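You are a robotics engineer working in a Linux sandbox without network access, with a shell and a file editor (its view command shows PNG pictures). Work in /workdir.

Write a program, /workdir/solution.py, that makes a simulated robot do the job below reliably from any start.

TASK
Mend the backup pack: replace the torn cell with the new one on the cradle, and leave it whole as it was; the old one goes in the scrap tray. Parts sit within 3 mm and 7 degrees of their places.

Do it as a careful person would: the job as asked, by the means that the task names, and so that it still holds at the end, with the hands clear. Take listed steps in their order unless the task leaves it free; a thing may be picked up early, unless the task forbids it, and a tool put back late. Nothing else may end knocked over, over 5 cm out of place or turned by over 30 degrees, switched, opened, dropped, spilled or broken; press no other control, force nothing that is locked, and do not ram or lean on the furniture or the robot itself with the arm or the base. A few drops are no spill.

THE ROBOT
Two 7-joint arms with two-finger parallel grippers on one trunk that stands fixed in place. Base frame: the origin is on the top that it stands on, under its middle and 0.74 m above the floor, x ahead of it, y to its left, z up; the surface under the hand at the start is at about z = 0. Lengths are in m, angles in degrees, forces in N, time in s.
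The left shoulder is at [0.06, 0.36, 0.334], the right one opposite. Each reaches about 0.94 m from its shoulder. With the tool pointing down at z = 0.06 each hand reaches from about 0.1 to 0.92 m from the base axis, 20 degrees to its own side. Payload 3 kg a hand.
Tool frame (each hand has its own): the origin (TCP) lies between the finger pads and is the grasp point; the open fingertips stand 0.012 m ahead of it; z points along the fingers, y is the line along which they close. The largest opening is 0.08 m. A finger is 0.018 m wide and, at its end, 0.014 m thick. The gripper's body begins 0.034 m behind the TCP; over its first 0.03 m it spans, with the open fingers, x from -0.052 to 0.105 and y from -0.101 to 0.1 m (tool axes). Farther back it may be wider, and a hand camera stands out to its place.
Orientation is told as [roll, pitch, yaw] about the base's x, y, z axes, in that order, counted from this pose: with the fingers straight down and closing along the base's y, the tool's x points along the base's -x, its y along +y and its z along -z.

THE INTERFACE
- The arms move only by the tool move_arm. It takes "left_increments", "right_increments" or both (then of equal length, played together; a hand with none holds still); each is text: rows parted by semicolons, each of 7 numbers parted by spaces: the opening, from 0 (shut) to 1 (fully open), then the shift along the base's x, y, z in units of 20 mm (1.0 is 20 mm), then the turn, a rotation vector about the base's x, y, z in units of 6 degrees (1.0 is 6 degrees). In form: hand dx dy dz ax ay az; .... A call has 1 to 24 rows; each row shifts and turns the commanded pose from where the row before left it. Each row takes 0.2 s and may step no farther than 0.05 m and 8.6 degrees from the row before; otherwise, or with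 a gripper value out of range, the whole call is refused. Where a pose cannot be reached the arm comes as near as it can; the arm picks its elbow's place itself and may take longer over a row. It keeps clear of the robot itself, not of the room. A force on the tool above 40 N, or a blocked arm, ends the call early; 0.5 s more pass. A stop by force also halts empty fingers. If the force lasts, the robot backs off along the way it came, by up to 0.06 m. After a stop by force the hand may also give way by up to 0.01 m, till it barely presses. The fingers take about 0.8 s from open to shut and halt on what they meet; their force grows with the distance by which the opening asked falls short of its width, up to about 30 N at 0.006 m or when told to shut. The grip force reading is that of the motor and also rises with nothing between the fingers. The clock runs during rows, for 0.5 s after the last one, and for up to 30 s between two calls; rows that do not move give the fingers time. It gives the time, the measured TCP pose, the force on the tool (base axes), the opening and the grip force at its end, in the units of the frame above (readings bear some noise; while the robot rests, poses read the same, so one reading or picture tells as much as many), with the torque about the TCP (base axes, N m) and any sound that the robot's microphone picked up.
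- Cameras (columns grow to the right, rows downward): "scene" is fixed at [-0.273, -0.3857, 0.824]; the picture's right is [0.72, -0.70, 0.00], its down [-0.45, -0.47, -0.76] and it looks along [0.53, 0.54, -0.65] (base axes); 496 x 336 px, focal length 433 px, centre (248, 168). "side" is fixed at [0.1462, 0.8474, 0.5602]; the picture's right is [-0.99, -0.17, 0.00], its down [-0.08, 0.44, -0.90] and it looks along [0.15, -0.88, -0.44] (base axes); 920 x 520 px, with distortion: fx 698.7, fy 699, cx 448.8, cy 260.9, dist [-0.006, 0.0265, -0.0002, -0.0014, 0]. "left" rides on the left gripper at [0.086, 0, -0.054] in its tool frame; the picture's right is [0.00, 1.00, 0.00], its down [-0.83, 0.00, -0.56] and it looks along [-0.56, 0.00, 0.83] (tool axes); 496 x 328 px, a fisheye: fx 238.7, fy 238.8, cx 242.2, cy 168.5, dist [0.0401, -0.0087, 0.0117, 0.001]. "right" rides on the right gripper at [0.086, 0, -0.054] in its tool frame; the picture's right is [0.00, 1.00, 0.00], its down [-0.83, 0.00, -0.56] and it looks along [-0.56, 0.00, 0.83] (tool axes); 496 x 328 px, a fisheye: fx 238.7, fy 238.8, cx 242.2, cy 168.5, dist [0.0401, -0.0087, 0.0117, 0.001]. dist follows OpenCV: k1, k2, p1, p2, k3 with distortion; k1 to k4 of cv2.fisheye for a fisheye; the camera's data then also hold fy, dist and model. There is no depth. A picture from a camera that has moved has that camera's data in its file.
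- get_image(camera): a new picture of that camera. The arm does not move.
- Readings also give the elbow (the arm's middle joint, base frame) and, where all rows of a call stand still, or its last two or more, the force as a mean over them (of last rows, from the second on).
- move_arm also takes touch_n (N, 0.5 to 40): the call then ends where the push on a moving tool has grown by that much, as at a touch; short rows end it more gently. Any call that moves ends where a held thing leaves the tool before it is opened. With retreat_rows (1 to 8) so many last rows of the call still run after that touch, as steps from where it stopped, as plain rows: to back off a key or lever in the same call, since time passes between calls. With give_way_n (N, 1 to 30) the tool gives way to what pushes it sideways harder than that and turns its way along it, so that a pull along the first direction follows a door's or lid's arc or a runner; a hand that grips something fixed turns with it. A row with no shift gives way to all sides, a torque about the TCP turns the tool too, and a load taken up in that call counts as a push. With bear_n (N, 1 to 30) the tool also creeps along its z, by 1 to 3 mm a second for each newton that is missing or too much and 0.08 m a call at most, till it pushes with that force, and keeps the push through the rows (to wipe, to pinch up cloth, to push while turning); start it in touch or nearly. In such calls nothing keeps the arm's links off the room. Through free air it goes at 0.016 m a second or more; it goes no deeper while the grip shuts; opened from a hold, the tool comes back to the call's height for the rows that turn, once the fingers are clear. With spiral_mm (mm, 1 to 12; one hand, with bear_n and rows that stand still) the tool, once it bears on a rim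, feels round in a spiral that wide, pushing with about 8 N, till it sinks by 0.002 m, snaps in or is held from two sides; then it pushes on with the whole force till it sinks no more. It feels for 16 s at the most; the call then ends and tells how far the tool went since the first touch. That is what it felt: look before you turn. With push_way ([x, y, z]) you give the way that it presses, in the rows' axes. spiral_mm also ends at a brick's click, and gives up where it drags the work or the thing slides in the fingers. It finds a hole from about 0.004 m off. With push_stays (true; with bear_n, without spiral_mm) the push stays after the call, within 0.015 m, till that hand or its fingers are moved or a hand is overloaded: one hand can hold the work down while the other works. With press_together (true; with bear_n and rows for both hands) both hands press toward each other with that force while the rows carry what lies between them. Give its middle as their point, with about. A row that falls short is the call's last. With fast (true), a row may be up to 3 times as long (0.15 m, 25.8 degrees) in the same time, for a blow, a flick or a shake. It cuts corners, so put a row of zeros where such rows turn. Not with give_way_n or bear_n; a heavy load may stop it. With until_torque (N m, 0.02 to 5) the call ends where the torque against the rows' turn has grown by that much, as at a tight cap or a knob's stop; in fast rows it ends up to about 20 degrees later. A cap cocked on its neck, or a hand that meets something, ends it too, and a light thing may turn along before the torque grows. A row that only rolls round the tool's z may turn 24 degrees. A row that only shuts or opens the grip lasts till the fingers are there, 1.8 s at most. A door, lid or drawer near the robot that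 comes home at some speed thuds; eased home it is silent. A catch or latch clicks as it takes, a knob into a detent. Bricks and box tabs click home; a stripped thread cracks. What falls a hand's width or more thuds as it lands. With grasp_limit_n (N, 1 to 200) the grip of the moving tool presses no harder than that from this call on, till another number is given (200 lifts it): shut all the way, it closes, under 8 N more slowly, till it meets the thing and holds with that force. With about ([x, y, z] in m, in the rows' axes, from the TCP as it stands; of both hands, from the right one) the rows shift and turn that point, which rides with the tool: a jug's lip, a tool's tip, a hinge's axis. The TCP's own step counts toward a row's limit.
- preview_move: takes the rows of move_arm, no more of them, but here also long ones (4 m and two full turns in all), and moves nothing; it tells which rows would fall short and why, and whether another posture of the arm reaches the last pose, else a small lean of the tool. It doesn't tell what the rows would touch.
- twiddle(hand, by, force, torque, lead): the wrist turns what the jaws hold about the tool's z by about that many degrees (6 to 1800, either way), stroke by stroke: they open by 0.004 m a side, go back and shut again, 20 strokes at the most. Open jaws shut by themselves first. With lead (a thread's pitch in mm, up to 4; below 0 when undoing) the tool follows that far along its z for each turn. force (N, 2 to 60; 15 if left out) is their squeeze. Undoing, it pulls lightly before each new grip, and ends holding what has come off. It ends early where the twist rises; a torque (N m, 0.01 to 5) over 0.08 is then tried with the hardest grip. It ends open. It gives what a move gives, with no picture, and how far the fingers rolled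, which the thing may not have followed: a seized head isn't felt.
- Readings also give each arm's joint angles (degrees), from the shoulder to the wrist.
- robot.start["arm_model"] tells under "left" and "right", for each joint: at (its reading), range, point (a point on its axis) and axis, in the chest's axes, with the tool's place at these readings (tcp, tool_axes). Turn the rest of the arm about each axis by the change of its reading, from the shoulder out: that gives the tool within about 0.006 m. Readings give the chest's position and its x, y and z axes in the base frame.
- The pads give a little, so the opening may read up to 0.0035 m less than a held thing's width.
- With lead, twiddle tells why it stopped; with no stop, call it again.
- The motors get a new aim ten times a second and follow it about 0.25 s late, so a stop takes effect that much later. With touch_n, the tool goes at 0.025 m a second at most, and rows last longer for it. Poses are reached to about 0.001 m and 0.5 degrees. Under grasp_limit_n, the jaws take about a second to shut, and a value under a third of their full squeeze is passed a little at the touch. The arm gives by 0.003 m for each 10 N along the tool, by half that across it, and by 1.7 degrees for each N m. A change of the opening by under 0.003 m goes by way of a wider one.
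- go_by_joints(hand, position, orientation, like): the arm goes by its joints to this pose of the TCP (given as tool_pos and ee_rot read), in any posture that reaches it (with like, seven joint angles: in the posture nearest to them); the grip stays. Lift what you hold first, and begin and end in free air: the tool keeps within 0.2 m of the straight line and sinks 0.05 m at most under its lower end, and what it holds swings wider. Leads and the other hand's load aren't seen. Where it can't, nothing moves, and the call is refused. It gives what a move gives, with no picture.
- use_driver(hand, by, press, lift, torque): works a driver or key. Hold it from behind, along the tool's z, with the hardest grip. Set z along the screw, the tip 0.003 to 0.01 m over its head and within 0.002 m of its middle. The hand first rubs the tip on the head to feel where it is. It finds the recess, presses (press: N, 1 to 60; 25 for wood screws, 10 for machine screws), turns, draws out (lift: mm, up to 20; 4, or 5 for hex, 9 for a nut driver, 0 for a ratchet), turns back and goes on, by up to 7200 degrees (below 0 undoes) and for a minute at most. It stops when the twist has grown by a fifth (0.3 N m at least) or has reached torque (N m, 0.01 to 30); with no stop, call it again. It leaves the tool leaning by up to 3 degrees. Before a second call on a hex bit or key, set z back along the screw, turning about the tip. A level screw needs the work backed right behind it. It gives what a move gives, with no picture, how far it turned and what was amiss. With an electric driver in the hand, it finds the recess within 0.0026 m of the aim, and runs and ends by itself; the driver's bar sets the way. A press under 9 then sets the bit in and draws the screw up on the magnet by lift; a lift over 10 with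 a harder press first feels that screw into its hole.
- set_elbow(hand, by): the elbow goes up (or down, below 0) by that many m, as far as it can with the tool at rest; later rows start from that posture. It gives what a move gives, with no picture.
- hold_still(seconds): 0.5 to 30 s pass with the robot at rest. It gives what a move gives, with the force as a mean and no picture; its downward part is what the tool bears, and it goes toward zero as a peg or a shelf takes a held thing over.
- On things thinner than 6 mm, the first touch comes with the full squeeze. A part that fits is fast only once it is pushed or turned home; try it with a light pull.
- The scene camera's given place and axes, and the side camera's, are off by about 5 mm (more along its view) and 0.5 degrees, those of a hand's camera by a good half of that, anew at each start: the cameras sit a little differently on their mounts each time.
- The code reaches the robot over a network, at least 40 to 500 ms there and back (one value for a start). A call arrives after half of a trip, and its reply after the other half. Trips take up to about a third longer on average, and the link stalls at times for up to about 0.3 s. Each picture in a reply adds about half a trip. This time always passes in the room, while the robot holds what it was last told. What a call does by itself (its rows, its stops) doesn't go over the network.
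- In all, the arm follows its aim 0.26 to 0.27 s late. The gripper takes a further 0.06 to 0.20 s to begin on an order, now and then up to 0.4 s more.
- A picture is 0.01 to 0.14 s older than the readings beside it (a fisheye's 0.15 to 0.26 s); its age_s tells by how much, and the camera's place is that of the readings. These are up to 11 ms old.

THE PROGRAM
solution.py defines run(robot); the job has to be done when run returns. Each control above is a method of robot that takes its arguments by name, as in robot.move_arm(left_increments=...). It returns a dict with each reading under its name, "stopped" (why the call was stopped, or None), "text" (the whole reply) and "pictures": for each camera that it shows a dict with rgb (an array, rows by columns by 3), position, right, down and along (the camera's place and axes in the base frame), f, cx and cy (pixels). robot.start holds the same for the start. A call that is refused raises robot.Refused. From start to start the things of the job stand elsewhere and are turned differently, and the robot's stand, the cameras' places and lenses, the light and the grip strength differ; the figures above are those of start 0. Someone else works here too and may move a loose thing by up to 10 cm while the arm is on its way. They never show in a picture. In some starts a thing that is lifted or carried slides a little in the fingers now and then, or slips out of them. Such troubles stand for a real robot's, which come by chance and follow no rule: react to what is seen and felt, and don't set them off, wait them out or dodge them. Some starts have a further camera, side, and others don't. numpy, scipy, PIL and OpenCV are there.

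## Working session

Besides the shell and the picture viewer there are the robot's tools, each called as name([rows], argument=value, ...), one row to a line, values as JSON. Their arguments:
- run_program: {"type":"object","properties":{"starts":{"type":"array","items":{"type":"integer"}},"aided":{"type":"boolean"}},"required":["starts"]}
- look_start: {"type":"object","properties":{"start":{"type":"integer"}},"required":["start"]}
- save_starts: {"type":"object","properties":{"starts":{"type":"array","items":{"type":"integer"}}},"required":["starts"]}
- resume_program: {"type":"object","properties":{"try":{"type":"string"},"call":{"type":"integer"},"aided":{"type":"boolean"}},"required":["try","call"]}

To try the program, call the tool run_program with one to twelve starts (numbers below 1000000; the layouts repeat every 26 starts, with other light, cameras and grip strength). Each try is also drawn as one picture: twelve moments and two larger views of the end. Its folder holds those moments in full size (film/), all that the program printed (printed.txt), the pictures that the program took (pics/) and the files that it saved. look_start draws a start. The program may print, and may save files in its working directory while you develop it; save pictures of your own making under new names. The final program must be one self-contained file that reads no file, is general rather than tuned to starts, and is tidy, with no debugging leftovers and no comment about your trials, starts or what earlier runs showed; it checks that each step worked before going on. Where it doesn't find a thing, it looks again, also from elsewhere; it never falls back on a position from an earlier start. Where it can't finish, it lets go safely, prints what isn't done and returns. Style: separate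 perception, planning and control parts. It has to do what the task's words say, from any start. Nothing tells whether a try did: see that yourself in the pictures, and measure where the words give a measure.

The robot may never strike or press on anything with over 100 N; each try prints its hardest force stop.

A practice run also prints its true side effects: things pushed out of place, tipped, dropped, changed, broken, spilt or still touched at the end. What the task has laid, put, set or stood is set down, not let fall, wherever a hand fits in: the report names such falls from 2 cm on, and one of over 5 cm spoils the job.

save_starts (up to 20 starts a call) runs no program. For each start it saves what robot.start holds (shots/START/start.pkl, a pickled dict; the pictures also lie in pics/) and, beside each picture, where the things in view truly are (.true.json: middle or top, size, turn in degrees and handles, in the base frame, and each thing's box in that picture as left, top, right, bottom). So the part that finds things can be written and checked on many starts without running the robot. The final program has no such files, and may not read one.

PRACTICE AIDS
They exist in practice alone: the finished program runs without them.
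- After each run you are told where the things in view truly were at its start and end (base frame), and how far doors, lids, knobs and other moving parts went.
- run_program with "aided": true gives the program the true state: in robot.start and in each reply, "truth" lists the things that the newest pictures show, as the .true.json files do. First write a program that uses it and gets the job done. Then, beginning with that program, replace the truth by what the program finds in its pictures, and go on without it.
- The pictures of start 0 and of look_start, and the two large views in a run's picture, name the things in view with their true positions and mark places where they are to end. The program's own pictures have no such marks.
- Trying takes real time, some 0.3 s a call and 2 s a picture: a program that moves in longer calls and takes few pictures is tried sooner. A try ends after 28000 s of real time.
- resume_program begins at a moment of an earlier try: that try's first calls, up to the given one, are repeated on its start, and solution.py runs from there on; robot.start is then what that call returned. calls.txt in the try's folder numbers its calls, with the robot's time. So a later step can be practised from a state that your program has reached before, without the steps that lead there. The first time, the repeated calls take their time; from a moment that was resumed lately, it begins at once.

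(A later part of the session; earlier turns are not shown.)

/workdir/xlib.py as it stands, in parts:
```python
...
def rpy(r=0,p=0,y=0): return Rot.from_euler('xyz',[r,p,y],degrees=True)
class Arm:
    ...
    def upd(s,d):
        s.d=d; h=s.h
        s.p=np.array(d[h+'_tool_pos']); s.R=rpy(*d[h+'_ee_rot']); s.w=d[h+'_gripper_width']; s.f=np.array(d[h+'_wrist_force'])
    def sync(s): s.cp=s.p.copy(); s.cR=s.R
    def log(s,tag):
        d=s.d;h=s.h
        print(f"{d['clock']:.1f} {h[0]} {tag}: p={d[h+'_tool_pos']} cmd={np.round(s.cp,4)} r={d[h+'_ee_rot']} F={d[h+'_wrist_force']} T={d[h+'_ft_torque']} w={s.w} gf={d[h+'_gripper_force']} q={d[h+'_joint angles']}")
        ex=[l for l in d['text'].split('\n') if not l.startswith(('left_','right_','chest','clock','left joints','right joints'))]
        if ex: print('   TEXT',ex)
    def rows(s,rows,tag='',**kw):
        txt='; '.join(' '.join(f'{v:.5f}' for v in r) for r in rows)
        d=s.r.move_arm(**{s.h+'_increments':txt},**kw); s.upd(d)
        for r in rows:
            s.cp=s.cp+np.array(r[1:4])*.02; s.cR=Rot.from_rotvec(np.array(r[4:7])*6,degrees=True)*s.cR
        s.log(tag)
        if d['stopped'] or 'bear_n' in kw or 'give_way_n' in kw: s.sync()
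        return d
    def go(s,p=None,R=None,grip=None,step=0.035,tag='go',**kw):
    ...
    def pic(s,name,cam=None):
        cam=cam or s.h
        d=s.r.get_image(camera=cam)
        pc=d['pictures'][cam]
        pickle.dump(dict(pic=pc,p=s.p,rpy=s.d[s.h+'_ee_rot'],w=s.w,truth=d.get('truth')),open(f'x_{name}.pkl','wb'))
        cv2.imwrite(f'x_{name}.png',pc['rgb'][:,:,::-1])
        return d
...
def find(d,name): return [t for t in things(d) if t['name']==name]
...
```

```bash
cd /workdir; sed 's/right hand would fall short: //; s/the arm would meet//; s/no clear posture reaches the last pose from here/NOCLEAR/; s/it does with the tool turned by/turn/; s/ degrees ab.*//; s/another posture of the arm reaches the last pose/OTHER/; s/ F=.*gf=[^ ]*//' runs/007_start0/printed.txt | cut -c1-200
```

```text
1.0 l go: p=[0.5686, 0.2984, 0.3984] cmd=[0.5675 0.2995 0.4   ] r=[0.0, 0.0, 0.0] q=[4.8, -8.5, 2.0, 118.4, 0.3, 70.1, 6.7]
2.2 r go: p=[0.542, -0.1518, 0.3984] cmd=[ 0.5447 -0.1516  0.4   ] r=[0.0, 0.0, 0.0] q=[17.3, -6.3, 5.8, 116.0, 0.7, 70.3, 22.8]
4.8 l go: p=[0.4798, 0.6006, 0.4211] cmd=[0.48 0.6  0.42] r=[-0.1, 0.0, 0.0] q=[-9.3, -14.7, -18.5, 120.6, -4.8, 73.4, -25.9]
8.1 l go: p=[0.1224, 0.8598, 0.4195] cmd=[0.12 0.86 0.42] r=[0.0, -0.1, 59.9] q=[-35.1, -14.8, -43.3, 117.3, -10.5, 73.7, -14.6]
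10.2 l gbj: p=[0.1197, 0.8597, 0.4199] cmd=[0.1197 0.8597 0.4199] r=[-0.1, -0.1, 60.1] q=[-79.7, -10.5, -3.3, 117.4, -0.4, 73.0, -22.7]
12.5 r go: p=[0.351, -0.0006, 0.3502] cmd=[ 0.35 -0.    0.35] r=[-0.2, 0.0, 50.0] q=[32.8, -16.2, 17.1, 132.8, 5.0, 62.8, -3.0]
14.1 r go: p=[0.3007, 0.0499, 0.198] cmd=[0.3  0.05 0.2 ] r=[0.1, 0.2, 90.1] q=[38.7, -0.3, 20.8, 140.9, 0.1, 39.5, -30.6]
{'stopped': None, 'text': 'every row is in reach', 'every row is in reach': '', 'pictures': {}} 0.7233657836914062
0.113 0.163 -117
  0,0: every row is in reach
  0,20: every row is in reach
  180,0: every row is in reach
  180,-20: every row is in reach
  90,0: every row is in reach
  90,20: row 2, 3 (row 2:  the other arm; short by 0.068 m and 0.0 degrees; OTHER)
0.138 0.226 -58
  0,0: row 1, 2, 3 (row 1:  the other arm; short by 0.012 m and 3.0 degrees; NOCLEAR)
  0,20: row 1, 2, 3 (row 1:  the other arm; short by 0.021 m and 5.0 degrees; NOCLEAR)
  180,0: row 1, 2, 3 (row 1:  the other arm; short by 0.013 m and 6.0 degrees; NOCLEAR)
  180,-20: row 1, 2, 3 (row 1:  the other arm; short by 0.014 m and 6.0 degrees; NOCLEAR)
  90,0: row 3 (row 3:  the robot's body; short by 0.043 m and 0.0 degrees; NOCLEAR; turn [3.0, 15.0, 0.0]
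  90,20: row 1, 2, 3 (row 1:  the other arm; short by 0.063 m and 10.0 degrees; NOCLEAR; turn [25.0, 16.0, 0.0]
0.105 0.186 -69
  0,0: row 2, 3 (row 2:  the robot's body; short by 0.039 m and 0.0 degrees; NOCLEAR; turn [28.0, 11.0, 0.0]
  0,20: row 2, 3 (row 2:  the robot's body; short by 0.046 m and 0.0 degrees; NOCLEAR; turn [26.0, 10.0, -10.0]
  180,0: row 2, 3 (row 2:  the robot's body; short by 0.037 m and 0.0 degrees; NOCLEAR; turn [28.0, 11.0, 0.0]
  180,-20: row 2, 3 (row 2:  the robot's body; short by 0.044 m and 0.0 degrees; NOCLEAR; turn [26.0, 10.0, -10.0]
  90,0: every row is in reach
  90,20: row 1, 2, 3 (row 1:  the other arm; short by 0.029 m and 4.0 degrees; NOCLEAR; turn [6.0, 13.0, -4.0]
0.197 0.249 -106
  0,0: row 1, 2, 3 (row 1:  the other arm; short by 0.005 m and 2.0 degrees; NOCLEAR; turn [8.0, 29.0, 0.0]
  0,20: row 3 (row 3:  the robot's body; short by 0.039 m and 0.0 degrees; NOCLEAR; turn [-7.0, 13.0, 4.0]
  180,0: row 1, 2, 3 (row 1:  the other arm; short by 0.007 m and 2.0 degrees; OTHER)
  180,-20: every row is in reach
  90,0: row 2, 3 (row 2:  the other arm; short by 0.059 m and 0.0 degrees; NOCLEAR; turn [8.0, 29.0, 0.0]
  90,20: row 1, 2, 3 (row 1:  the other arm; short by 0.038 m and 4.0 degrees; NOCLEAR)
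0.164 0.233 -67
  0,0: row 1, 2, 3 (row 1:  the other arm; short by 0.004 m and 1.0 degrees; NOCLEAR)
  0,20: row 2, 3 (row 2:  the robot's body; short by 0.049 m and 0.0 degrees; NOCLEAR; turn [10.0, 27.0, -7.0]
  180,0: row 2, 3 (row 2:  the other arm; short by 0.069 m and 1.0 degrees; NOCLEAR)
  180,-20: row 2, 3 (row 2:  the robot's body; short by 0.05 m and 0.0 degrees; NOCLEAR; turn [26.0, 11.0, -10.0]
  90,0: every row is in reach
  90,20: row 1, 2, 3 (row 1:  the other arm; short by 0.062 m and 8.0 degrees; NOCLEAR; turn [12.0, 27.0, -7.0]
0.135 0.129 -88
  0,0: every row is in reach
  0,20: every row is in reach
  180,0: every row is in reach
  180,-20: every row is in reach
  90,0: every row is in reach
  90,20: every row is in reach
0.095 0.12 -112
  0,0: row 3 (row 3:  the robot's body; short by 0.05 m and 0.0 degrees; OTHER)
  0,20: every row is in reach
  180,0: every row is in reach
  180,-20: every row is in reach
  90,0: every row is in reach
  90,20: every row is in reach
0.105 0.126 -115
  0,0: every row is in reach
  0,20: every row is in reach
  180,0: every row is in reach
  180,-20: every row is in reach
  90,0: every row is in reach
  90,20: every row is in reach
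0.108 0.146 -54
  0,0: every row is in reach
  0,20: every row is in reach
  180,0: every row is in reach
  180,-20: every row is in reach
  90,0: every row is in reach
  90,20: every row is in reach
0.149 0.069 -62
  0,0: every row is in reach
  0,20: every row is in reach
  180,0: every row is in reach
  180,-20: every row is in reach
  90,0: every row is in reach
  90,20: every row is in reach
0.207 0.262 -54
  0,0: row 1, 2, 3 (row 1:  the other arm; short by 0.01 m and 2.0 degrees; NOCLEAR; turn [5.0, 30.0, 0.0]
  0,20: row 2, 3 (row 2:  the robot's body; short by 0.039 m and 0.0 degrees; NOCLEAR; turn [2.0, 14.0, -4.0]
  180,0: row 1, 2, 3 (row 1:  the other arm; short by 0.011 m and 6.0 degrees; NOCLEAR; turn [24.0, 18.0, 0.0]
  180,-20: row 2, 3 (row 2:  the robot's body; short by 0.037 m and 0.0 degrees; NOCLEAR; turn [11.0, 8.0, -5.0]
  90,0: row 1, 2, 3 (row 1:  the other arm; short by 0.007 m and 1.0 degrees; OTHER)
  90,20: row 1, 2, 3 (row 1:  the other arm; short by 0.066 m and 11.0 degrees; NOCLEAR; turn [-8.0, 11.0, -5.0]
0.266 0.364 -59
  0,0: row 1, 2, 3 (row 1:  the other arm; short by 0.048 m and 8.0 degrees; OTHER)
  0,20: row 1, 2, 3 (row 1:  the other arm; short by 0.059 m and 12.0 degrees; NOCLEAR; turn [24.0, 15.0, -10.0]
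  180,0: row 1, 2, 3 (row 1:  the other arm; short by 0.036 m and 13.0 degrees; OTHER)
  180,-20: row 1, 2, 3 (row 1:  the other arm; short by 0.022 m and 8.0 degrees; NOCLEAR; turn [24.0, 15.0, -10.0]
  90,0: row 1, 2, 3 (row 1:  the other arm; short by 0.048 m and 4.0 degrees; OTHER)
  90,20: row 1, 2, 3 (row 1:  the other arm; short by 0.091 m and 10.0 degrees; NOCLEAR; turn [26.0, 15.0, 0.0]
```

```bash
cd /workdir; cat > e6.py <<'E'
def run(robot):
    L=Arm(robot,'left'); A=Arm(robot,'right')
    x,y=find(robot.start,'pack lid')[0]['centre'][:2]
    L.go([*L.p[:2],0.42]); A.go([*A.p[:2],0.42])
    def swing(B,azs):
        s=1 if B.h=='right' else -1
        for az in azs:
            p=[0.06+0.5*np.cos(np.radians(az)), s*(-0.36+0.5*np.sin(np.radians(az))),0.42]
            d=robot.go_by_joints(hand=B.h,position=p,orientation=[0,0,s*az],like=[az,-10,0,117,0,73,0]); B.upd(d); B.sync(); B.log('gbj')
    def shot(B,name,p,R):
        B.go(p,R); B.rows([[1,0,0,0,0,0,0]]); B.pic(name)
    swing(A,[-30,-80,-125])
    for B in (L,A):
        s=1 if B.h=='right' else -1; h=B.h[0]
        swing(B,[-70,-15,40] if s==1 else [40])
        shot(B,h+'s0',[0.42,-s*0.04,0.36],rpy(0,30,0))
        shot(B,h+'s1',[0.40,s*0.16,0.33],rpy(0,20,s*20))
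        shot(B,h+'c0',[x+0.0,y,0.15],rpy(0,10,0))
        shot(B,h+'c1',[x,y,0.14],rpy(0,0,s*90))
        shot(B,h+'c2',[x,y,0.15],rpy(0,10,s*175))
        B.go([0.42,-s*0.04,0.36],rpy(0,0,s*40))
        if s==-1: swing(B,[40,-15,-70,-125])
E
cat xlib.py e6.py > solution.py
```

```text
(no output)
```

run_program(starts=[0,1,2,5,8,11,15,17,19,21,24,25], aided=true)

```text
start 0: the program ran to its end; ended at 73 s after 45 calls; force stops 0; side effects: none; picture: runs/008_start0/film.png
truly, at the start (base frame, m): cell middle [0.157, 0.165, 0.017], turned -99.0 degrees; pack lid middle [0.298, 0.02, 0.049], turned -90.0 degrees; scrap top [0.253, -0.2, 0.004], turned -90.0 degrees; pack leaflet middle [0.537, 0.116, 0.133], turned -97.0 degrees; scrap tray middle [0.253, -0.2, 0.013], turned -90.0 degrees; thumb nut middle [0.433, -0.44, 0.007], turned -90.0 degrees
truly, at the end (base frame, m): cell middle [0.157, 0.165, 0.017], turned -99.0 degrees; pack lid middle [0.298, 0.02, 0.049], turned -90.0 degrees; scrap top [0.253, -0.2, 0.004], turned -90.0 degrees; pack leaflet middle [0.537, 0.116, 0.133], turned -97.0 degrees; scrap tray middle [0.253, -0.2, 0.013], turned -90.0 degrees
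] F=[-0.3, 0.5, 0.1] T=[-0.02, -0.01, 0.03] w=0.0801 gf=0.0 q=[-71.1, -11.0, 0.8, 117.9, 0.4, 73.1, -0.5]
47.9 r gbj: p=[0.542, -0.4892, 0.4198] cmd=[ 0.542  -0.4892  0.4198] r=[0.0, -0.2, -15.3] F=[-0.5, -0.5, 0.7] T=[-0.03, -0.01, -0.01] w=0.0801 gf=0.0 q=[-15.3, -11.3, 0.3, 118.3, 0.0, 72.8, 0.3]
51.0 r gbj: p=[0.4432, -0.0386, 0.4203] cmd=[ 0.4432 -0.0386  0.4203] r=[0.0, 0.2, 40.1] F=[0.0, 0.0, 0.3] T=[0.01, -0.02, 0.02] w=0.0801 gf=0.0 q=[37.7, -10.9, 2.1, 117.7, 0.4, 73.3, -0.5]
53.0 r go: p=[0.4199, -0.0392, 0.3602] cmd=[ 0.42 -0.04  0.36] r=[-0.1, 29.7, -0.2] F=[0.1, 0.0, -0.2] T=[0.01, -0.01, 0.05] w=0.0801 gf=0.1 q=[34.2, 2.5, 0.5, 109.7, 16.3, 92.8, 32.0]
53.8 r : p=[0.4199, -0.0392, 0.3601] cmd=[ 0.42 -0.04  0.36] r=[-0.1, 29.7, 0.0] F=[0.6, -0.8, -0.6] T=[-0.01, 0.01, -0.02] w=0.0801 gf=0.0 q=[34.2, 2.6, 0.5, 109.7, 16.3, 92.8, 31.8]
55.8 r go: p=[0.4001, 0.1565, 0.3293] cmd=[0.4  0.16 0.33] r=[-0.3, 19.9, 19.9] F=[-0.1, 0.0, -0.2] T=[-0.01, 0.01, 0.0] w=0.0801 gf=0.1 q=[45.2, 23.8, 9.9, 84.7, 7.1, 88.4, 33.7]
56.6 r : p=[0.4003, 0.1559, 0.3293] cmd=[0.4  0.16 0.33] r=[-0.1, 19.9, 19.8] F=[0.0, 0.1, 0.3] T=[-0.01, 0.03, 0.0] w=0.0801 gf=0.0 q=[45.1, 23.6, 9.8, 85.0, 7.2, 88.2, 33.7]
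59.7 r go: p=[0.2998, 0.0202, 0.151] cmd=[0.298 0.02  0.15 ] r=[0.0, 9.6, 0.0] F=[0.2, -0.5, -0.5] T=[0.02, -0.03, -0.01] w=0.0801 gf=0.0 q=[45.7, 4.1, 10.2, 143.1, 11.5, 38.7, 46.5]
60.5 r : p=[0.2998, 0.0201, 0.1509] cmd=[0.298 0.02  0.15 ] r=[0.0, 9.6, 0.0] F=[0.0, -0.6, 0.0] T=[0.01, 0.0, -0.01] w=0.0801 gf=0.0 q=[45.7, 4.1, 10.2, 143.1, 11.5, 38.7, 46.5]
64.5 r go: p=[0.2974, 0.0199, 0.1402] cmd=[0.298 0.02  0.14 ] r=[-0.3, -0.2, 89.8] F=[-0.7, -1.0, -0.5] T=[0.01, 0.02, 0.03] w=0.0801 gf=0.0 q=[42.6, 3.8, 15.1, 147.7, -2.4, 28.3, -30.1]
65.3 r : p=[0.2975, 0.0198, 0.1402] cmd=[0.298 0.02  0.14 ] r=[-0.3, -0.2, 89.8] F=[0.6, 0.5, 0.4] T=[-0.03, -0.01, 0.0] w=0.0801 gf=0.1 q=[42.6, 3.8, 15.1, 147.7, -2.4, 28.3, -30.1]
68.3 r go: p=[0.2981, 0.0205, 0.1499] cmd=[0.298 0.02  0.15 ] r=[0.2, 10.0, 175.3] F=[1.2, 0.3, 0.2] T=[0.0, 0.01, 0.01] w=0.0801 gf=0.1 q=[40.4, 1.7, 18.0, 149.3, -21.9, 26.3, -97.5]
69.1 r : p=[0.2979, 0.0204, 0.1497] cmd=[0.298 0.02  0.15 ] r=[0.2, 9.9, 175.0] F=[-1.1, 0.8, 0.2] T=[-0.01, -0.01, 0.01] w=0.0801 gf=0.1 q=[40.4, 1.7, 18.0, 149.3, -21.8, 26.4, -97.3]
73.3 r go: p=[0.4215, -0.0393, 0.3609] cmd=[ 0.42 -0.04  0.36] r=[0.1, 0.0, 39.8] F=[-0.1, -0.3, 0.5] T=[0.02, 0.01, 0.0] w=0.0801 gf=0.1 q=[31.5, -12.4, 9.5, 128.0, 2.3, 64.3, -0.1]

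start 1: the program ran to its end; ended at 75 s after 45 calls; force stops 0; side effects: none; picture: runs/008_start1/film.png
truly, at the start (base frame, m): cell middle [0.287, 0.207, 0.017], turned -106.0 degrees; pack lid middle [0.348, -0.03, 0.049], turned -90.0 degrees; scrap top [0.303, -0.25, 0.004], turned -90.0 degrees; pack leaflet middle [0.54, -0.053, 0.133], turned -90.0 degrees; thumb nut middle [0.483, -0.49, 0.007], turned -90.0 degrees; thumb nut middle [0.483, -0.555, 0.007], turned -90.0 degrees
truly, at the end (base frame, m): cell middle [0.287, 0.207, 0.017], turned -106.0 degrees; pack lid middle [0.348, -0.03, 0.049], turned -90.0 degrees; scrap top [0.303, -0.25, 0.004], turned -90.0 degrees; pack leaflet middle [0.54, -0.053, 0.133], turned -90.0 degrees; scrap tray middle [0.303, -0.25, 0.013], turned -90.0 degrees
5, -0.2, -1.0] T=[0.0, -0.02, -0.01] w=0.08 gf=0.0 q=[-71.4, -11.2, 1.2, 118.2, 0.4, 72.8, -0.4]
49.3 r gbj: p=[0.5424, -0.4893, 0.4198] cmd=[ 0.5424 -0.4893  0.4198] r=[-0.1, -0.2, -15.1] F=[0.5, 0.2, -0.2] T=[-0.03, -0.01, -0.01] w=0.08 gf=0.0 q=[-16.8, -11.3, 1.7, 118.3, 0.2, 72.8, -0.1]
51.7 r gbj: p=[0.4423, -0.0383, 0.42] cmd=[ 0.4423 -0.0383  0.42  ] r=[0.0, -0.1, 40.1] F=[0.0, 0.1, -0.1] T=[0.02, 0.03, 0.01] w=0.08 gf=0.0 q=[38.4, -11.2, 1.5, 118.1, 0.3, 72.9, -0.3]
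53.9 r go: p=[0.419, -0.0396, 0.3614] cmd=[ 0.42 -0.04  0.36] r=[0.0, 30.2, -0.2] F=[-0.5, -0.2, 0.6] T=[-0.01, -0.04, 0.0] w=0.08 gf=0.0 q=[34.7, 2.5, -0.2, 109.6, 16.7, 93.3, 31.9]
54.8 r : p=[0.4191, -0.0399, 0.3614] cmd=[ 0.42 -0.04  0.36] r=[0.0, 30.3, -0.2] F=[-0.4, -0.5, -0.1] T=[-0.01, 0.02, -0.01] w=0.08 gf=0.0 q=[34.7, 2.6, -0.2, 109.5, 16.7, 93.4, 31.8]
57.0 r go: p=[0.3981, 0.1603, 0.3293] cmd=[0.4  0.16 0.33] r=[-0.2, 20.2, 19.7] F=[0.0, 0.4, 0.3] T=[0.04, 0.04, -0.02] w=0.08 gf=0.0 q=[45.9, 24.4, 9.4, 83.8, 7.5, 88.9, 34.0]
58.7 r : p=[0.3992, 0.161, 0.3298] cmd=[0.4  0.16 0.33] r=[-0.2, 20.0, 19.8] F=[-0.1, -0.4, -0.1] T=[-0.03, 0.01, -0.05] w=0.08 gf=0.0 q=[45.9, 24.5, 9.4, 83.6, 7.4, 88.9, 34.0]
61.5 r go: p=[0.3503, -0.033, 0.151] cmd=[ 0.348 -0.03   0.15 ] r=[0.0, 10.2, 0.0] F=[-0.1, 0.5, 1.3] T=[-0.04, 0.01, 0.01] w=0.08 gf=0.0 q=[40.9, 3.0, 5.7, 144.3, 11.0, 40.3, 37.8]
62.4 r : p=[0.3497, -0.0323, 0.151] cmd=[ 0.348 -0.03   0.15 ] r=[0.0, 10.2, 0.0] F=[-0.6, 0.9, 1.0] T=[-0.01, -0.06, 0.01] w=0.08 gf=0.1 q=[40.9, 3.0, 5.8, 144.2, 11.0, 40.3, 37.8]
65.8 r go: p=[0.3489, -0.0302, 0.1403] cmd=[ 0.348 -0.03   0.14 ] r=[-0.1, 0.1, 90.3] F=[-0.3, -0.4, 0.0] T=[-0.02, 0.0, -0.02] w=0.08 gf=0.1 q=[38.6, 2.4, 10.0, 149.3, -1.2, 28.3, -40.6]
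66.7 r : p=[0.3489, -0.0303, 0.1402] cmd=[ 0.348 -0.03   0.14 ] r=[-0.1, 0.1, 90.1] F=[0.5, -0.2, 0.2] T=[-0.04, -0.02, -0.01] w=0.08 gf=0.1 q=[38.6, 2.5, 10.0, 149.3, -1.2, 28.3, -40.4]
69.9 r go: p=[0.349, -0.0311, 0.1503] cmd=[ 0.348 -0.03   0.15 ] r=[0.3, 10.2, 175.1] F=[-0.1, -1.1, 0.4] T=[0.05, -0.01, 0.01] w=0.08 gf=0.1 q=[37.1, -0.2, 11.7, 152.2, -21.2, 23.6, -107.1]
70.8 r : p=[0.3489, -0.0311, 0.1505] cmd=[ 0.348 -0.03   0.15 ] r=[0.2, 10.2, 174.9] F=[0.4, 0.2, 0.3] T=[-0.01, 0.03, 0.0] w=0.08 gf=0.0 q=[37.2, -0.3, 11.7, 152.3, -21.1, 23.6, -106.9]
75.2 r go: p=[0.421, -0.0411, 0.3603] cmd=[ 0.42 -0.04  0.36] r=[0.1, 0.2, 39.8] F=[1.1, -0.2, -0.1] T=[0.02, -0.01, 0.02] w=0.08 gf=0.1 q=[31.0, -12.6, 9.8, 128.2, 2.5, 64.5, -0.4]

start 2: the program ran to its end; ended at 71 s after 45 calls; force stops 0; side effects: none; picture: runs/008_start2/film.png
truly, at the start (base frame, m): cell middle [0.113, 0.163, 0.017], turned -117.0 degrees; pack lid middle [0.298, 0.02, 0.049], turned -90.0 degrees; scrap top [0.253, -0.2, 0.004], turned -90.0 degrees; pack leaflet middle [0.513, 0.119, 0.133], turned -98.0 degrees; thumb nut middle [0.433, -0.44, 0.007], turned -90.0 degrees; scrap tray middle [0.253, -0.2, 0.013], turned -90.0 degrees
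truly, at the end (base frame, m): cell middle [0.113, 0.163, 0.017], turned -117.0 degrees; pack lid middle [0.298, 0.02, 0.049], turned -90.0 degrees; scrap top [0.253, -0.2, 0.004], turned -90.0 degrees; pack leaflet middle [0.513, 0.119, 0.133], turned -98.0 degrees; scrap tray middle [0.253, -0.2, 0.013], turned -90.0 degrees
2, -70.0] F=[-0.5, -0.4, -0.1] T=[-0.02, 0.0, 0.01] w=0.0801 gf=0.0 q=[-70.9, -11.1, 0.7, 118.1, 0.1, 72.8, -0.2]
47.2 r gbj: p=[0.5423, -0.489, 0.4199] cmd=[ 0.5423 -0.489   0.4199] r=[0.1, 0.1, -14.8] F=[-0.1, 0.5, 0.4] T=[-0.01, 0.01, -0.06] w=0.0801 gf=0.0 q=[-16.6, -11.1, 1.4, 118.1, 0.3, 73.1, -0.4]
50.4 r gbj: p=[0.4435, -0.0389, 0.42] cmd=[ 0.4435 -0.0389  0.42  ] r=[-0.3, 0.1, 40.0] F=[-0.5, -0.1, -1.0] T=[0.06, 0.01, 0.04] w=0.0801 gf=0.0 q=[38.4, -11.0, 1.5, 117.9, 0.0, 73.1, -0.1]
52.4 r go: p=[0.4207, -0.0413, 0.3611] cmd=[ 0.42 -0.04  0.36] r=[0.5, 29.7, 0.2] F=[0.6, -1.9, 0.1] T=[0.02, 0.0, -0.02] w=0.0801 gf=0.0 q=[34.6, 2.3, -0.3, 109.9, 16.6, 92.8, 31.3]
53.2 r : p=[0.4207, -0.0411, 0.3611] cmd=[ 0.42 -0.04  0.36] r=[0.4, 29.7, 0.2] F=[-0.1, 0.4, 0.1] T=[0.02, -0.01, 0.01] w=0.0801 gf=0.1 q=[34.6, 2.3, -0.3, 109.8, 16.5, 92.8, 31.4]
55.2 r go: p=[0.4016, 0.161, 0.3296] cmd=[0.4  0.16 0.33] r=[0.2, 19.9, 19.9] F=[0.0, 0.0, -0.1] T=[-0.01, 0.05, -0.02] w=0.0801 gf=0.0 q=[45.8, 24.5, 9.3, 83.5, 7.6, 88.6, 33.6]
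56.0 r : p=[0.4011, 0.1609, 0.3296] cmd=[0.4  0.16 0.33] r=[0.3, 19.9, 19.9] F=[0.9, -0.8, 0.4] T=[0.01, 0.03, -0.04] w=0.0801 gf=0.1 q=[45.8, 24.3, 9.3, 83.9, 7.7, 88.3, 33.6]
58.4 r go: p=[0.2978, 0.0177, 0.1511] cmd=[0.298 0.02  0.15 ] r=[0.3, 9.9, 0.2] F=[0.4, 0.5, -0.2] T=[-0.02, 0.04, 0.02] w=0.0801 gf=0.1 q=[46.2, 3.7, 9.7, 143.7, 12.4, 38.8, 45.6]
59.2 r : p=[0.298, 0.0176, 0.1516] cmd=[0.298 0.02  0.15 ] r=[0.2, 10.0, 0.1] F=[0.0, -0.2, -0.6] T=[-0.02, -0.01, -0.03] w=0.0801 gf=0.1 q=[46.2, 3.7, 9.7, 143.6, 12.5, 38.9, 45.6]
62.3 r go: p=[0.2972, 0.0191, 0.1405] cmd=[0.298 0.02  0.14 ] r=[0.1, -0.1, 90.5] F=[-0.4, 0.1, 0.9] T=[0.0, 0.0, -0.02] w=0.0801 gf=0.0 q=[43.3, 3.7, 14.3, 147.7, -1.7, 28.7, -31.3]
63.2 r : p=[0.2971, 0.019, 0.1405] cmd=[0.298 0.02  0.14 ] r=[0.1, 0.0, 90.2] F=[0.1, 1.2, -0.4] T=[0.01, 0.01, -0.01] w=0.0801 gf=0.1 q=[43.4, 3.7, 14.3, 147.7, -1.7, 28.8, -31.1]
66.1 r go: p=[0.2969, 0.0191, 0.1493] cmd=[0.298 0.02  0.15 ] r=[0.3, 10.0, 175.2] F=[0.1, 0.5, 0.2] T=[0.03, 0.02, 0.05] w=0.0801 gf=0.1 q=[41.2, 1.6, 17.2, 149.5, -21.9, 26.3, -97.3]
67.0 r : p=[0.2968, 0.0192, 0.1493] cmd=[0.298 0.02  0.15 ] r=[0.3, 10.0, 175.0] F=[-0.4, 1.0, 0.2] T=[-0.01, -0.02, -0.01] w=0.0801 gf=0.1 q=[41.2, 1.6, 17.2, 149.5, -21.8, 26.4, -97.2]
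71.1 r go: p=[0.4196, -0.0408, 0.3614] cmd=[ 0.42 -0.04  0.36] r=[0.3, 0.0, 39.9] F=[0.9, -0.9, -0.1] T=[0.0, 0.0, 0.02] w=0.0801 gf=0.0 q=[31.4, -12.9, 9.5, 128.4, 2.7, 64.4, -0.4]

start 5: the program ran to its end; ended at 85 s after 45 calls; force stops 0; side effects: none; picture: runs/008_start5/film.png
truly, at the start (base frame, m): cell middle [0.138, 0.226, 0.017], turned -58.0 degrees; pack lid middle [0.298, 0.02, 0.049], turned -90.0 degrees; scrap top [0.253, -0.2, 0.004], turned -90.0 degrees; pack leaflet middle [0.523, -0.044, 0.133], turned -106.0 degrees; thumb nut middle [0.433, -0.44, 0.007], turned -90.0 degrees; scrap tray middle [0.253, -0.2, 0.013], turned -90.0 degrees; thumb nut middle [0.433, -0.505, 0.007], turned -90.0 degrees; lower holder middle [0.358, -0.475, 0.043], turned -90.0 degrees
truly, at the end (base frame, m): cell middle [0.138, 0.226, 0.017], turned -58.0 degrees; pack lid middle [0.298, 0.02, 0.049], turned -90.0 degrees; scrap top [0.253, -0.2, 0.004], turned -90.0 degrees; pack leaflet middle [0.523, -0.044, 0.133], turned -106.0 degrees; scrap tray middle [0.253, -0.2, 0.013], turned -90.0 degrees
-0.83    0.4199] r=[0.1, 0.2, -70.1] F=[0.0, 1.4, 0.5] T=[0.04, -0.03, 0.0] w=0.08 gf=0.0 q=[-71.7, -10.9, 1.4, 117.7, 0.4, 73.4, -0.3]
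55.7 r gbj: p=[0.5425, -0.4895, 0.4205] cmd=[ 0.5425 -0.4895  0.4205] r=[-0.1, -0.1, -15.2] F=[-0.1, 0.2, 0.4] T=[-0.05, -0.02, -0.02] w=0.08 gf=0.1 q=[-16.5, -11.2, 1.3, 118.1, 0.2, 73.0, 0.0]
59.0 r gbj: p=[0.4438, -0.0393, 0.4206] cmd=[ 0.4438 -0.0393  0.4206] r=[0.2, 0.1, 40.0] F=[-0.2, 0.4, 0.3] T=[-0.01, -0.01, 0.01] w=0.08 gf=0.0 q=[38.1, -10.9, 1.5, 117.7, 0.6, 73.3, -0.5]
61.3 r go: p=[0.4205, -0.0402, 0.3592] cmd=[ 0.42 -0.04  0.36] r=[-0.1, 29.7, -0.1] F=[0.6, 0.0, 0.3] T=[0.0, 0.02, 0.02] w=0.08 gf=0.0 q=[34.6, 2.6, 0.0, 109.8, 16.3, 92.7, 31.8]
62.3 r : p=[0.4205, -0.0402, 0.3591] cmd=[ 0.42 -0.04  0.36] r=[-0.1, 29.7, 0.1] F=[-0.3, -0.6, 0.3] T=[-0.02, 0.0, 0.01] w=0.08 gf=0.1 q=[34.6, 2.6, 0.0, 109.8, 16.2, 92.7, 31.6]
65.0 r go: p=[0.4, 0.1601, 0.3304] cmd=[0.4  0.16 0.33] r=[-0.4, 20.1, 20.0] F=[-0.2, -0.3, 0.6] T=[0.0, 0.02, 0.01] w=0.08 gf=0.2 q=[45.8, 24.6, 9.5, 83.3, 7.1, 89.2, 33.8]
66.0 r : p=[0.3997, 0.1595, 0.33] cmd=[0.4  0.16 0.33] r=[-0.2, 20.1, 20.0] F=[-0.8, -0.1, -0.1] T=[-0.01, -0.04, -0.01] w=0.08 gf=0.1 q=[45.7, 24.3, 9.5, 83.8, 7.3, 88.9, 33.7]
69.0 r go: p=[0.2962, 0.0203, 0.1501] cmd=[0.298 0.02  0.15 ] r=[-0.2, 9.6, 0.1] F=[-0.6, 0.1, 0.3] T=[-0.03, -0.03, 0.0] w=0.08 gf=0.0 q=[46.4, 4.1, 10.0, 143.3, 11.5, 38.7, 46.8]
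70.0 r : p=[0.2966, 0.0198, 0.1502] cmd=[0.298 0.02  0.15 ] r=[-0.3, 9.8, 0.2] F=[0.3, -0.1, 0.3] T=[-0.04, 0.0, 0.01] w=0.08 gf=0.0 q=[46.3, 4.1, 9.9, 143.2, 11.6, 39.0, 46.7]
73.9 r go: p=[0.2973, 0.0207, 0.1393] cmd=[0.298 0.02  0.14 ] r=[-0.2, -0.2, 90.0] F=[0.2, 0.1, -0.1] T=[-0.03, 0.0, 0.04] w=0.08 gf=0.1 q=[43.1, 4.0, 14.7, 147.6, -2.3, 28.3, -30.2]
75.0 r : p=[0.2973, 0.0207, 0.1393] cmd=[0.298 0.02  0.14 ] r=[-0.2, -0.2, 90.0] F=[-0.3, 0.3, -0.7] T=[0.02, -0.03, 0.0] w=0.08 gf=0.0 q=[43.1, 4.0, 14.7, 147.6, -2.4, 28.3, -30.2]
78.5 r go: p=[0.2976, 0.0198, 0.1498] cmd=[0.298 0.02  0.15 ] r=[0.0, 9.9, 175.4] F=[1.0, -0.8, 0.2] T=[-0.02, 0.0, 0.0] w=0.08 gf=0.0 q=[40.7, 1.5, 17.6, 149.6, -21.6, 26.0, -97.9]
79.6 r : p=[0.2976, 0.0197, 0.1496] cmd=[0.298 0.02  0.15 ] r=[0.0, 9.8, 175.1] F=[-0.8, 0.1, 0.9] T=[0.04, 0.01, 0.0] w=0.08 gf=0.1 q=[40.7, 1.6, 17.6, 149.6, -21.5, 26.0, -97.7]
84.5 r go: p=[0.4203, -0.0396, 0.3597] cmd=[ 0.42 -0.04  0.36] r=[-0.1, 0.1, 40.0] F=[-0.1, -0.7, 0.0] T=[-0.04, 0.04, 0.02] w=0.08 gf=0.1 q=[32.1, -12.5, 9.0, 128.3, 2.0, 64.2, 0.0]

start 8: the program ran to its end; ended at 87 s after 45 calls; force stops 0; side effects: none; picture: runs/008_start8/film.png
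truly, at the start (base frame, m): cell middle [0.197, 0.249, 0.017], turned -106.0 degrees; pack lid middle [0.348, 0.02, 0.049], turned -90.0 degrees; scrap top [0.303, -0.2, 0.004], turned -90.0 degrees; pack leaflet middle [0.521, -0.007, 0.133], turned -89.0 degrees
truly, at the end (base frame, m): cell middle [0.197, 0.249, 0.017], turned -106.0 degrees; pack lid middle [0.348, 0.02, 0.049], turned -90.0 degrees; scrap top [0.303, -0.2, 0.004], turned -90.0 degrees; pack leaflet middle [0.521, -0.007, 0.133], turned -89.0 degrees; scrap tray middle [0.303, -0.2, 0.013], turned -90.0 degrees
.1, 0.2, -70.1] F=[0.6, 0.0, 0.5] T=[-0.02, 0.01, 0.01] w=0.0802 gf=0.1 q=[-70.9, -10.9, 0.8, 117.8, 0.3, 73.3, 0.0]
57.1 r gbj: p=[0.543, -0.4895, 0.4199] cmd=[ 0.543  -0.4895  0.4199] r=[-0.1, -0.2, -15.3] F=[0.5, 0.7, -0.2] T=[0.03, 0.0, -0.01] w=0.0802 gf=0.1 q=[-15.3, -11.2, 0.4, 118.2, 0.0, 72.8, 0.3]
59.9 r gbj: p=[0.4425, -0.0394, 0.4199] cmd=[ 0.4425 -0.0394  0.4199] r=[0.1, -0.2, 40.1] F=[0.5, 0.3, -0.5] T=[0.0, -0.02, -0.01] w=0.0802 gf=0.1 q=[37.8, -11.3, 2.0, 118.3, 0.5, 72.8, -0.5]
62.1 r go: p=[0.42, -0.0402, 0.3602] cmd=[ 0.42 -0.04  0.36] r=[-0.2, 30.2, -0.1] F=[-0.6, 0.2, 0.1] T=[0.01, 0.0, -0.01] w=0.0802 gf=0.2 q=[34.1, 2.8, 0.4, 109.4, 16.4, 93.4, 31.7]
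63.2 r : p=[0.42, -0.0402, 0.3602] cmd=[ 0.42 -0.04  0.36] r=[-0.2, 30.2, 0.1] F=[0.6, 0.3, 0.6] T=[0.0, 0.01, -0.01] w=0.0802 gf=0.1 q=[34.1, 2.8, 0.4, 109.4, 16.4, 93.4, 31.6]
65.8 r go: p=[0.3997, 0.1597, 0.3301] cmd=[0.4  0.16 0.33] r=[-0.4, 20.2, 19.9] F=[0.2, -0.2, 0.0] T=[0.01, 0.01, 0.02] w=0.0802 gf=0.0 q=[45.5, 24.5, 9.9, 83.5, 7.1, 89.1, 34.0]
67.8 r : p=[0.4007, 0.1596, 0.3302] cmd=[0.4  0.16 0.33] r=[-0.2, 20.1, 19.8] F=[-0.5, 0.4, 0.2] T=[0.01, 0.03, 0.0] w=0.0802 gf=0.1 q=[45.4, 24.5, 9.8, 83.6, 7.2, 89.0, 33.9]
70.7 r go: p=[0.35, 0.0205, 0.1502] cmd=[0.348 0.02  0.15 ] r=[0.0, 10.0, 0.0] F=[0.5, 0.9, -0.9] T=[0.04, -0.01, 0.02] w=0.0802 gf=0.0 q=[43.4, 8.6, 7.5, 136.9, 10.1, 41.4, 42.9]
71.8 r : p=[0.3499, 0.0203, 0.1498] cmd=[0.348 0.02  0.15 ] r=[-0.1, 10.1, 0.0] F=[0.7, -0.3, 0.2] T=[0.0, 0.01, 0.01] w=0.0802 gf=0.1 q=[43.4, 8.6, 7.5, 136.9, 10.0, 41.5, 42.9]
75.7 r go: p=[0.3488, 0.0205, 0.1401] cmd=[0.348 0.02  0.14 ] r=[-0.1, 0.4, 90.0] F=[-0.2, -0.8, -0.3] T=[-0.04, 0.03, 0.0] w=0.0802 gf=0.1 q=[38.0, 8.0, 14.5, 141.6, -4.5, 31.0, -33.9]
76.8 r : p=[0.3489, 0.0205, 0.1401] cmd=[0.348 0.02  0.14 ] r=[0.0, 0.4, 89.9] F=[0.3, 0.5, 1.5] T=[0.01, 0.02, -0.03] w=0.0802 gf=0.0 q=[37.9, 8.0, 14.5, 141.6, -4.4, 31.0, -33.9]
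80.4 r go: p=[0.349, 0.0206, 0.1498] cmd=[0.348 0.02  0.15 ] r=[0.1, 10.4, 174.9] F=[-0.2, 0.1, -0.1] T=[-0.03, 0.0, 0.04] w=0.0802 gf=0.0 q=[33.6, 5.7, 19.2, 144.4, -24.3, 26.8, -100.8]
81.6 r : p=[0.3491, 0.0206, 0.1497] cmd=[0.348 0.02  0.15 ] r=[0.1, 10.4, 174.9] F=[-0.2, 0.4, -0.4] T=[0.03, 0.05, 0.01] w=0.0802 gf=0.1 q=[33.7, 5.7, 19.2, 144.4, -24.3, 26.8, -100.8]
86.4 r go: p=[0.4205, -0.0391, 0.3617] cmd=[ 0.42 -0.04  0.36] r=[-0.2, 0.3, 39.6] F=[0.5, -0.2, 0.9] T=[-0.03, 0.02, 0.02] w=0.0802 gf=0.1 q=[29.8, -12.5, 11.2, 127.8, 2.5, 64.8, 0.1]

start 11: the program ran to its end; ended at 82 s after 45 calls; force stops 0; side effects: none; picture: runs/008_start11/film.png
truly, at the start (base frame, m): cell middle [0.135, 0.129, 0.017], turned -88.0 degrees; pack lid middle [0.248, 0.02, 0.049], turned -90.0 degrees; scrap top [0.203, -0.2, 0.004], turned -90.0 degrees; pack leaflet middle [0.468, 0.106, 0.133], turned -99.0 degrees; scrap tray middle [0.203, -0.2, 0.013], turned -90.0 degrees
truly, at the end (base frame, m): cell middle [0.135, 0.129, 0.017], turned -88.0 degrees; pack lid middle [0.248, 0.02, 0.049], turned -90.0 degrees; scrap top [0.203, -0.2, 0.004], turned -90.0 degrees; pack leaflet middle [0.468, 0.106, 0.133], turned -99.0 degrees; scrap tray middle [0.203, -0.2, 0.013], turned -90.0 degrees
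[-0.4, 0.7, 0.4] T=[0.03, -0.03, 0.0] w=0.0799 gf=0.1 q=[-72.3, -11.0, 2.0, 117.9, 0.6, 73.1, -0.7]
53.6 r gbj: p=[0.5423, -0.4894, 0.4195] cmd=[ 0.5423 -0.4894  0.4195] r=[-0.2, 0.2, -15.0] F=[0.1, -0.4, 0.0] T=[0.03, 0.04, -0.02] w=0.0799 gf=0.1 q=[-15.6, -11.0, 0.5, 117.9, -0.1, 73.3, 0.0]
56.8 r gbj: p=[0.4433, -0.0391, 0.4198] cmd=[ 0.4433 -0.0391  0.4198] r=[0.1, 0.2, 40.0] F=[-0.7, -0.3, 0.1] T=[-0.02, -0.02, 0.01] w=0.0799 gf=0.0 q=[38.8, -10.9, 1.0, 117.8, 0.3, 73.3, -0.3]
59.0 r go: p=[0.4201, -0.0395, 0.3601] cmd=[ 0.42 -0.04  0.36] r=[-0.1, 29.8, 0.0] F=[0.5, -0.7, -0.4] T=[0.0, -0.01, -0.02] w=0.0799 gf=0.0 q=[35.2, 2.6, -0.6, 109.6, 16.3, 92.9, 31.7]
60.0 r : p=[0.42, -0.0393, 0.36] cmd=[ 0.42 -0.04  0.36] r=[0.0, 29.8, 0.2] F=[0.0, 0.2, -0.5] T=[0.01, 0.0, 0.0] w=0.0799 gf=0.0 q=[35.2, 2.6, -0.6, 109.6, 16.3, 92.9, 31.6]
62.5 r go: p=[0.399, 0.1598, 0.3308] cmd=[0.4  0.16 0.33] r=[-0.3, 19.8, 20.0] F=[-0.7, -0.5, -0.2] T=[0.0, -0.02, -0.01] w=0.0799 gf=0.0 q=[46.3, 24.1, 8.9, 84.0, 7.3, 88.7, 33.8]
63.5 r : p=[0.3992, 0.1593, 0.3307] cmd=[0.4  0.16 0.33] r=[-0.2, 19.7, 19.9] F=[-0.5, -0.6, 0.5] T=[-0.02, -0.01, -0.03] w=0.0799 gf=0.1 q=[46.2, 23.9, 8.9, 84.3, 7.4, 88.5, 33.7]
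67.1 r go: p=[0.2489, 0.0209, 0.1489] cmd=[0.248 0.02  0.15 ] r=[-0.2, 9.7, -0.1] F=[0.1, -0.8, -0.6] T=[0.01, 0.0, 0.0] w=0.0799 gf=0.0 q=[49.5, 0.9, 12.3, 148.1, 13.9, 36.7, 50.4]
68.1 r : p=[0.2489, 0.0208, 0.1488] cmd=[0.248 0.02  0.15 ] r=[-0.2, 9.7, -0.1] F=[0.2, 0.4, -0.4] T=[0.03, -0.01, -0.02] w=0.0799 gf=0.1 q=[49.5, 0.9, 12.3, 148.1, 13.9, 36.7, 50.3]
71.8 r go: p=[0.2481, 0.0214, 0.1408] cmd=[0.248 0.02  0.14 ] r=[-0.2, -0.2, 90.0] F=[0.1, -0.4, -1.0] T=[0.03, 0.02, 0.04] w=0.0799 gf=0.1 q=[48.6, 0.5, 15.0, 151.9, -0.4, 27.3, -26.0]
72.8 r : p=[0.248, 0.0214, 0.1407] cmd=[0.248 0.02  0.14 ] r=[-0.2, -0.1, 90.1] F=[-0.1, 0.2, 0.2] T=[-0.03, 0.04, 0.03] w=0.0799 gf=0.1 q=[48.7, 0.5, 15.0, 151.8, -0.5, 27.5, -25.9]
76.2 r go: p=[0.2492, 0.0213, 0.1513] cmd=[0.248 0.02  0.15 ] r=[0.0, 9.6, 175.1] F=[0.1, 0.9, -0.4] T=[-0.01, -0.02, -0.02] w=0.0799 gf=0.1 q=[48.2, -1.7, 16.2, 153.1, -19.3, 26.4, -93.5]
77.2 r : p=[0.2491, 0.0213, 0.1513] cmd=[0.248 0.02  0.15 ] r=[0.0, 9.5, 174.9] F=[0.5, -0.8, -0.6] T=[0.0, 0.0, -0.03] w=0.0799 gf=0.1 q=[48.2, -1.7, 16.2, 153.1, -19.2, 26.5, -93.3]
81.8 r go: p=[0.4211, -0.039, 0.3615] cmd=[ 0.42 -0.04  0.36] r=[0.1, 0.1, 40.0] F=[0.2, -0.2, -0.2] T=[0.01, -0.01, 0.02] w=0.0799 gf=0.0 q=[34.3, -12.3, 6.9, 127.9, 1.8, 64.5, 0.3]

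start 15: the program ran to its end; ended at 72 s after 45 calls; force stops 0; side effects: none; picture: runs/008_start15/film.png
truly, at the start (base frame, m): cell middle [0.376, 0.222, 0.017], turned -63.0 degrees; pack lid middle [0.348, -0.03, 0.049], turned -90.0 degrees; scrap top [0.303, -0.25, 0.004], turned -90.0 degrees; pack leaflet middle [0.536, -0.141, 0.133], turned -89.0 degrees; cradle middle [0.376, 0.223, 0.008], turned -63.0 degrees; scrap tray middle [0.303, -0.25, 0.013], turned -90.0 degrees; thumb nut middle [0.483, -0.49, 0.007], turned -90.0 degrees; module cell middle [0.303, -0.488, 0.037], turned 51.0 degrees; lower holder middle [0.408, -0.525, 0.043], turned -90.0 degrees
truly, at the end (base frame, m): cell middle [0.376, 0.222, 0.017], turned -63.0 degrees; pack lid middle [0.348, -0.03, 0.049], turned -90.0 degrees; scrap top [0.303, -0.25, 0.004], turned -90.0 degrees; pack leaflet middle [0.536, -0.141, 0.133], turned -89.0 degrees; scrap tray middle [0.303, -0.25, 0.013], turned -90.0 degrees; cradle middle [0.376, 0.223, 0.008], turned -63.0 degrees
T=[0.0, 0.02, 0.0] w=0.0798 gf=0.1 q=[-71.4, -10.8, 1.5, 117.7, -0.1, 73.2, 0.0]
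47.4 r gbj: p=[0.5432, -0.4899, 0.4196] cmd=[ 0.5432 -0.4899  0.4196] r=[-0.1, 0.1, -14.9] F=[0.3, 0.1, 0.7] T=[-0.01, -0.02, 0.02] w=0.0798 gf=0.1 q=[-14.9, -10.9, -0.1, 117.9, -0.1, 73.1, 0.0]
49.7 r gbj: p=[0.4424, -0.0382, 0.4198] cmd=[ 0.4424 -0.0382  0.4198] r=[0.0, -0.1, 40.2] F=[0.0, 0.6, 0.1] T=[0.0, -0.03, 0.01] w=0.0798 gf=0.1 q=[38.2, -11.1, 1.7, 118.2, 0.4, 72.9, -0.4]
51.8 r go: p=[0.4207, -0.0413, 0.3614] cmd=[ 0.42 -0.04  0.36] r=[-0.2, 30.2, -0.3] F=[-0.4, 0.0, -0.6] T=[0.01, 0.07, 0.01] w=0.0798 gf=0.0 q=[34.4, 2.7, -0.1, 109.3, 16.5, 93.5, 31.8]
52.6 r : p=[0.4207, -0.0414, 0.3615] cmd=[ 0.42 -0.04  0.36] r=[-0.2, 30.0, -0.2] F=[-0.7, 0.1, 0.3] T=[-0.01, 0.0, 0.04] w=0.0798 gf=0.0 q=[34.4, 2.6, -0.1, 109.5, 16.4, 93.4, 31.8]
54.6 r go: p=[0.4017, 0.1587, 0.3314] cmd=[0.4  0.16 0.33] r=[-0.2, 19.9, 19.6] F=[-0.1, 0.4, 0.3] T=[-0.01, -0.01, 0.0] w=0.0798 gf=0.0 q=[45.6, 24.3, 9.4, 83.7, 7.3, 88.9, 33.9]
56.2 r : p=[0.4026, 0.1597, 0.3315] cmd=[0.4  0.16 0.33] r=[0.0, 19.9, 19.5] F=[0.3, 1.1, 0.5] T=[0.02, 0.01, 0.0] w=0.0798 gf=0.1 q=[45.5, 24.4, 9.4, 83.4, 7.4, 88.9, 33.9]
58.6 r go: p=[0.3479, -0.0322, 0.1521] cmd=[ 0.348 -0.03   0.15 ] r=[0.2, 10.0, -0.1] F=[-0.3, 0.3, 0.5] T=[0.0, 0.0, -0.02] w=0.0798 gf=0.0 q=[40.9, 2.6, 6.1, 144.6, 11.2, 40.1, 38.0]
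59.5 r : p=[0.3478, -0.0317, 0.1522] cmd=[ 0.348 -0.03   0.15 ] r=[0.0, 10.1, 0.0] F=[0.9, 0.2, -0.6] T=[-0.04, -0.04, -0.02] w=0.0798 gf=0.1 q=[40.9, 2.7, 6.1, 144.5, 11.0, 40.3, 38.2]
62.7 r go: p=[0.3486, -0.0314, 0.1416] cmd=[ 0.348 -0.03   0.14 ] r=[0.1, 0.1, 89.9] F=[0.0, -0.6, 0.2] T=[0.03, 0.01, -0.01] w=0.0798 gf=0.1 q=[38.7, 2.1, 9.9, 149.4, -0.9, 28.7, -40.6]
63.5 r : p=[0.3486, -0.0315, 0.1416] cmd=[ 0.348 -0.03   0.14 ] r=[0.1, 0.2, 89.7] F=[0.2, -0.6, -0.4] T=[0.01, 0.01, -0.02] w=0.0798 gf=0.1 q=[38.7, 2.1, 9.9, 149.4, -0.9, 28.7, -40.4]
66.5 r go: p=[0.3495, -0.0308, 0.1508] cmd=[ 0.348 -0.03   0.15 ] r=[0.1, 10.2, 174.8] F=[0.5, -0.1, 0.4] T=[-0.03, -0.01, 0.01] w=0.0798 gf=0.0 q=[37.2, -0.3, 11.5, 152.3, -21.1, 23.4, -107.1]
67.3 r : p=[0.3495, -0.0308, 0.1508] cmd=[ 0.348 -0.03   0.15 ] r=[0.1, 10.2, 174.9] F=[0.4, -0.7, 0.2] T=[0.01, -0.03, -0.01] w=0.0798 gf=0.0 q=[37.2, -0.3, 11.5, 152.3, -21.1, 23.4, -107.1]
71.5 r go: p=[0.4189, -0.0409, 0.3613] cmd=[ 0.42 -0.04  0.36] r=[0.1, 0.3, 39.5] F=[0.0, -0.2, -0.7] T=[0.05, 0.0, 0.0] w=0.0798 gf=0.0 q=[32.4, -12.8, 8.7, 128.3, 2.2, 64.7, 0.3]

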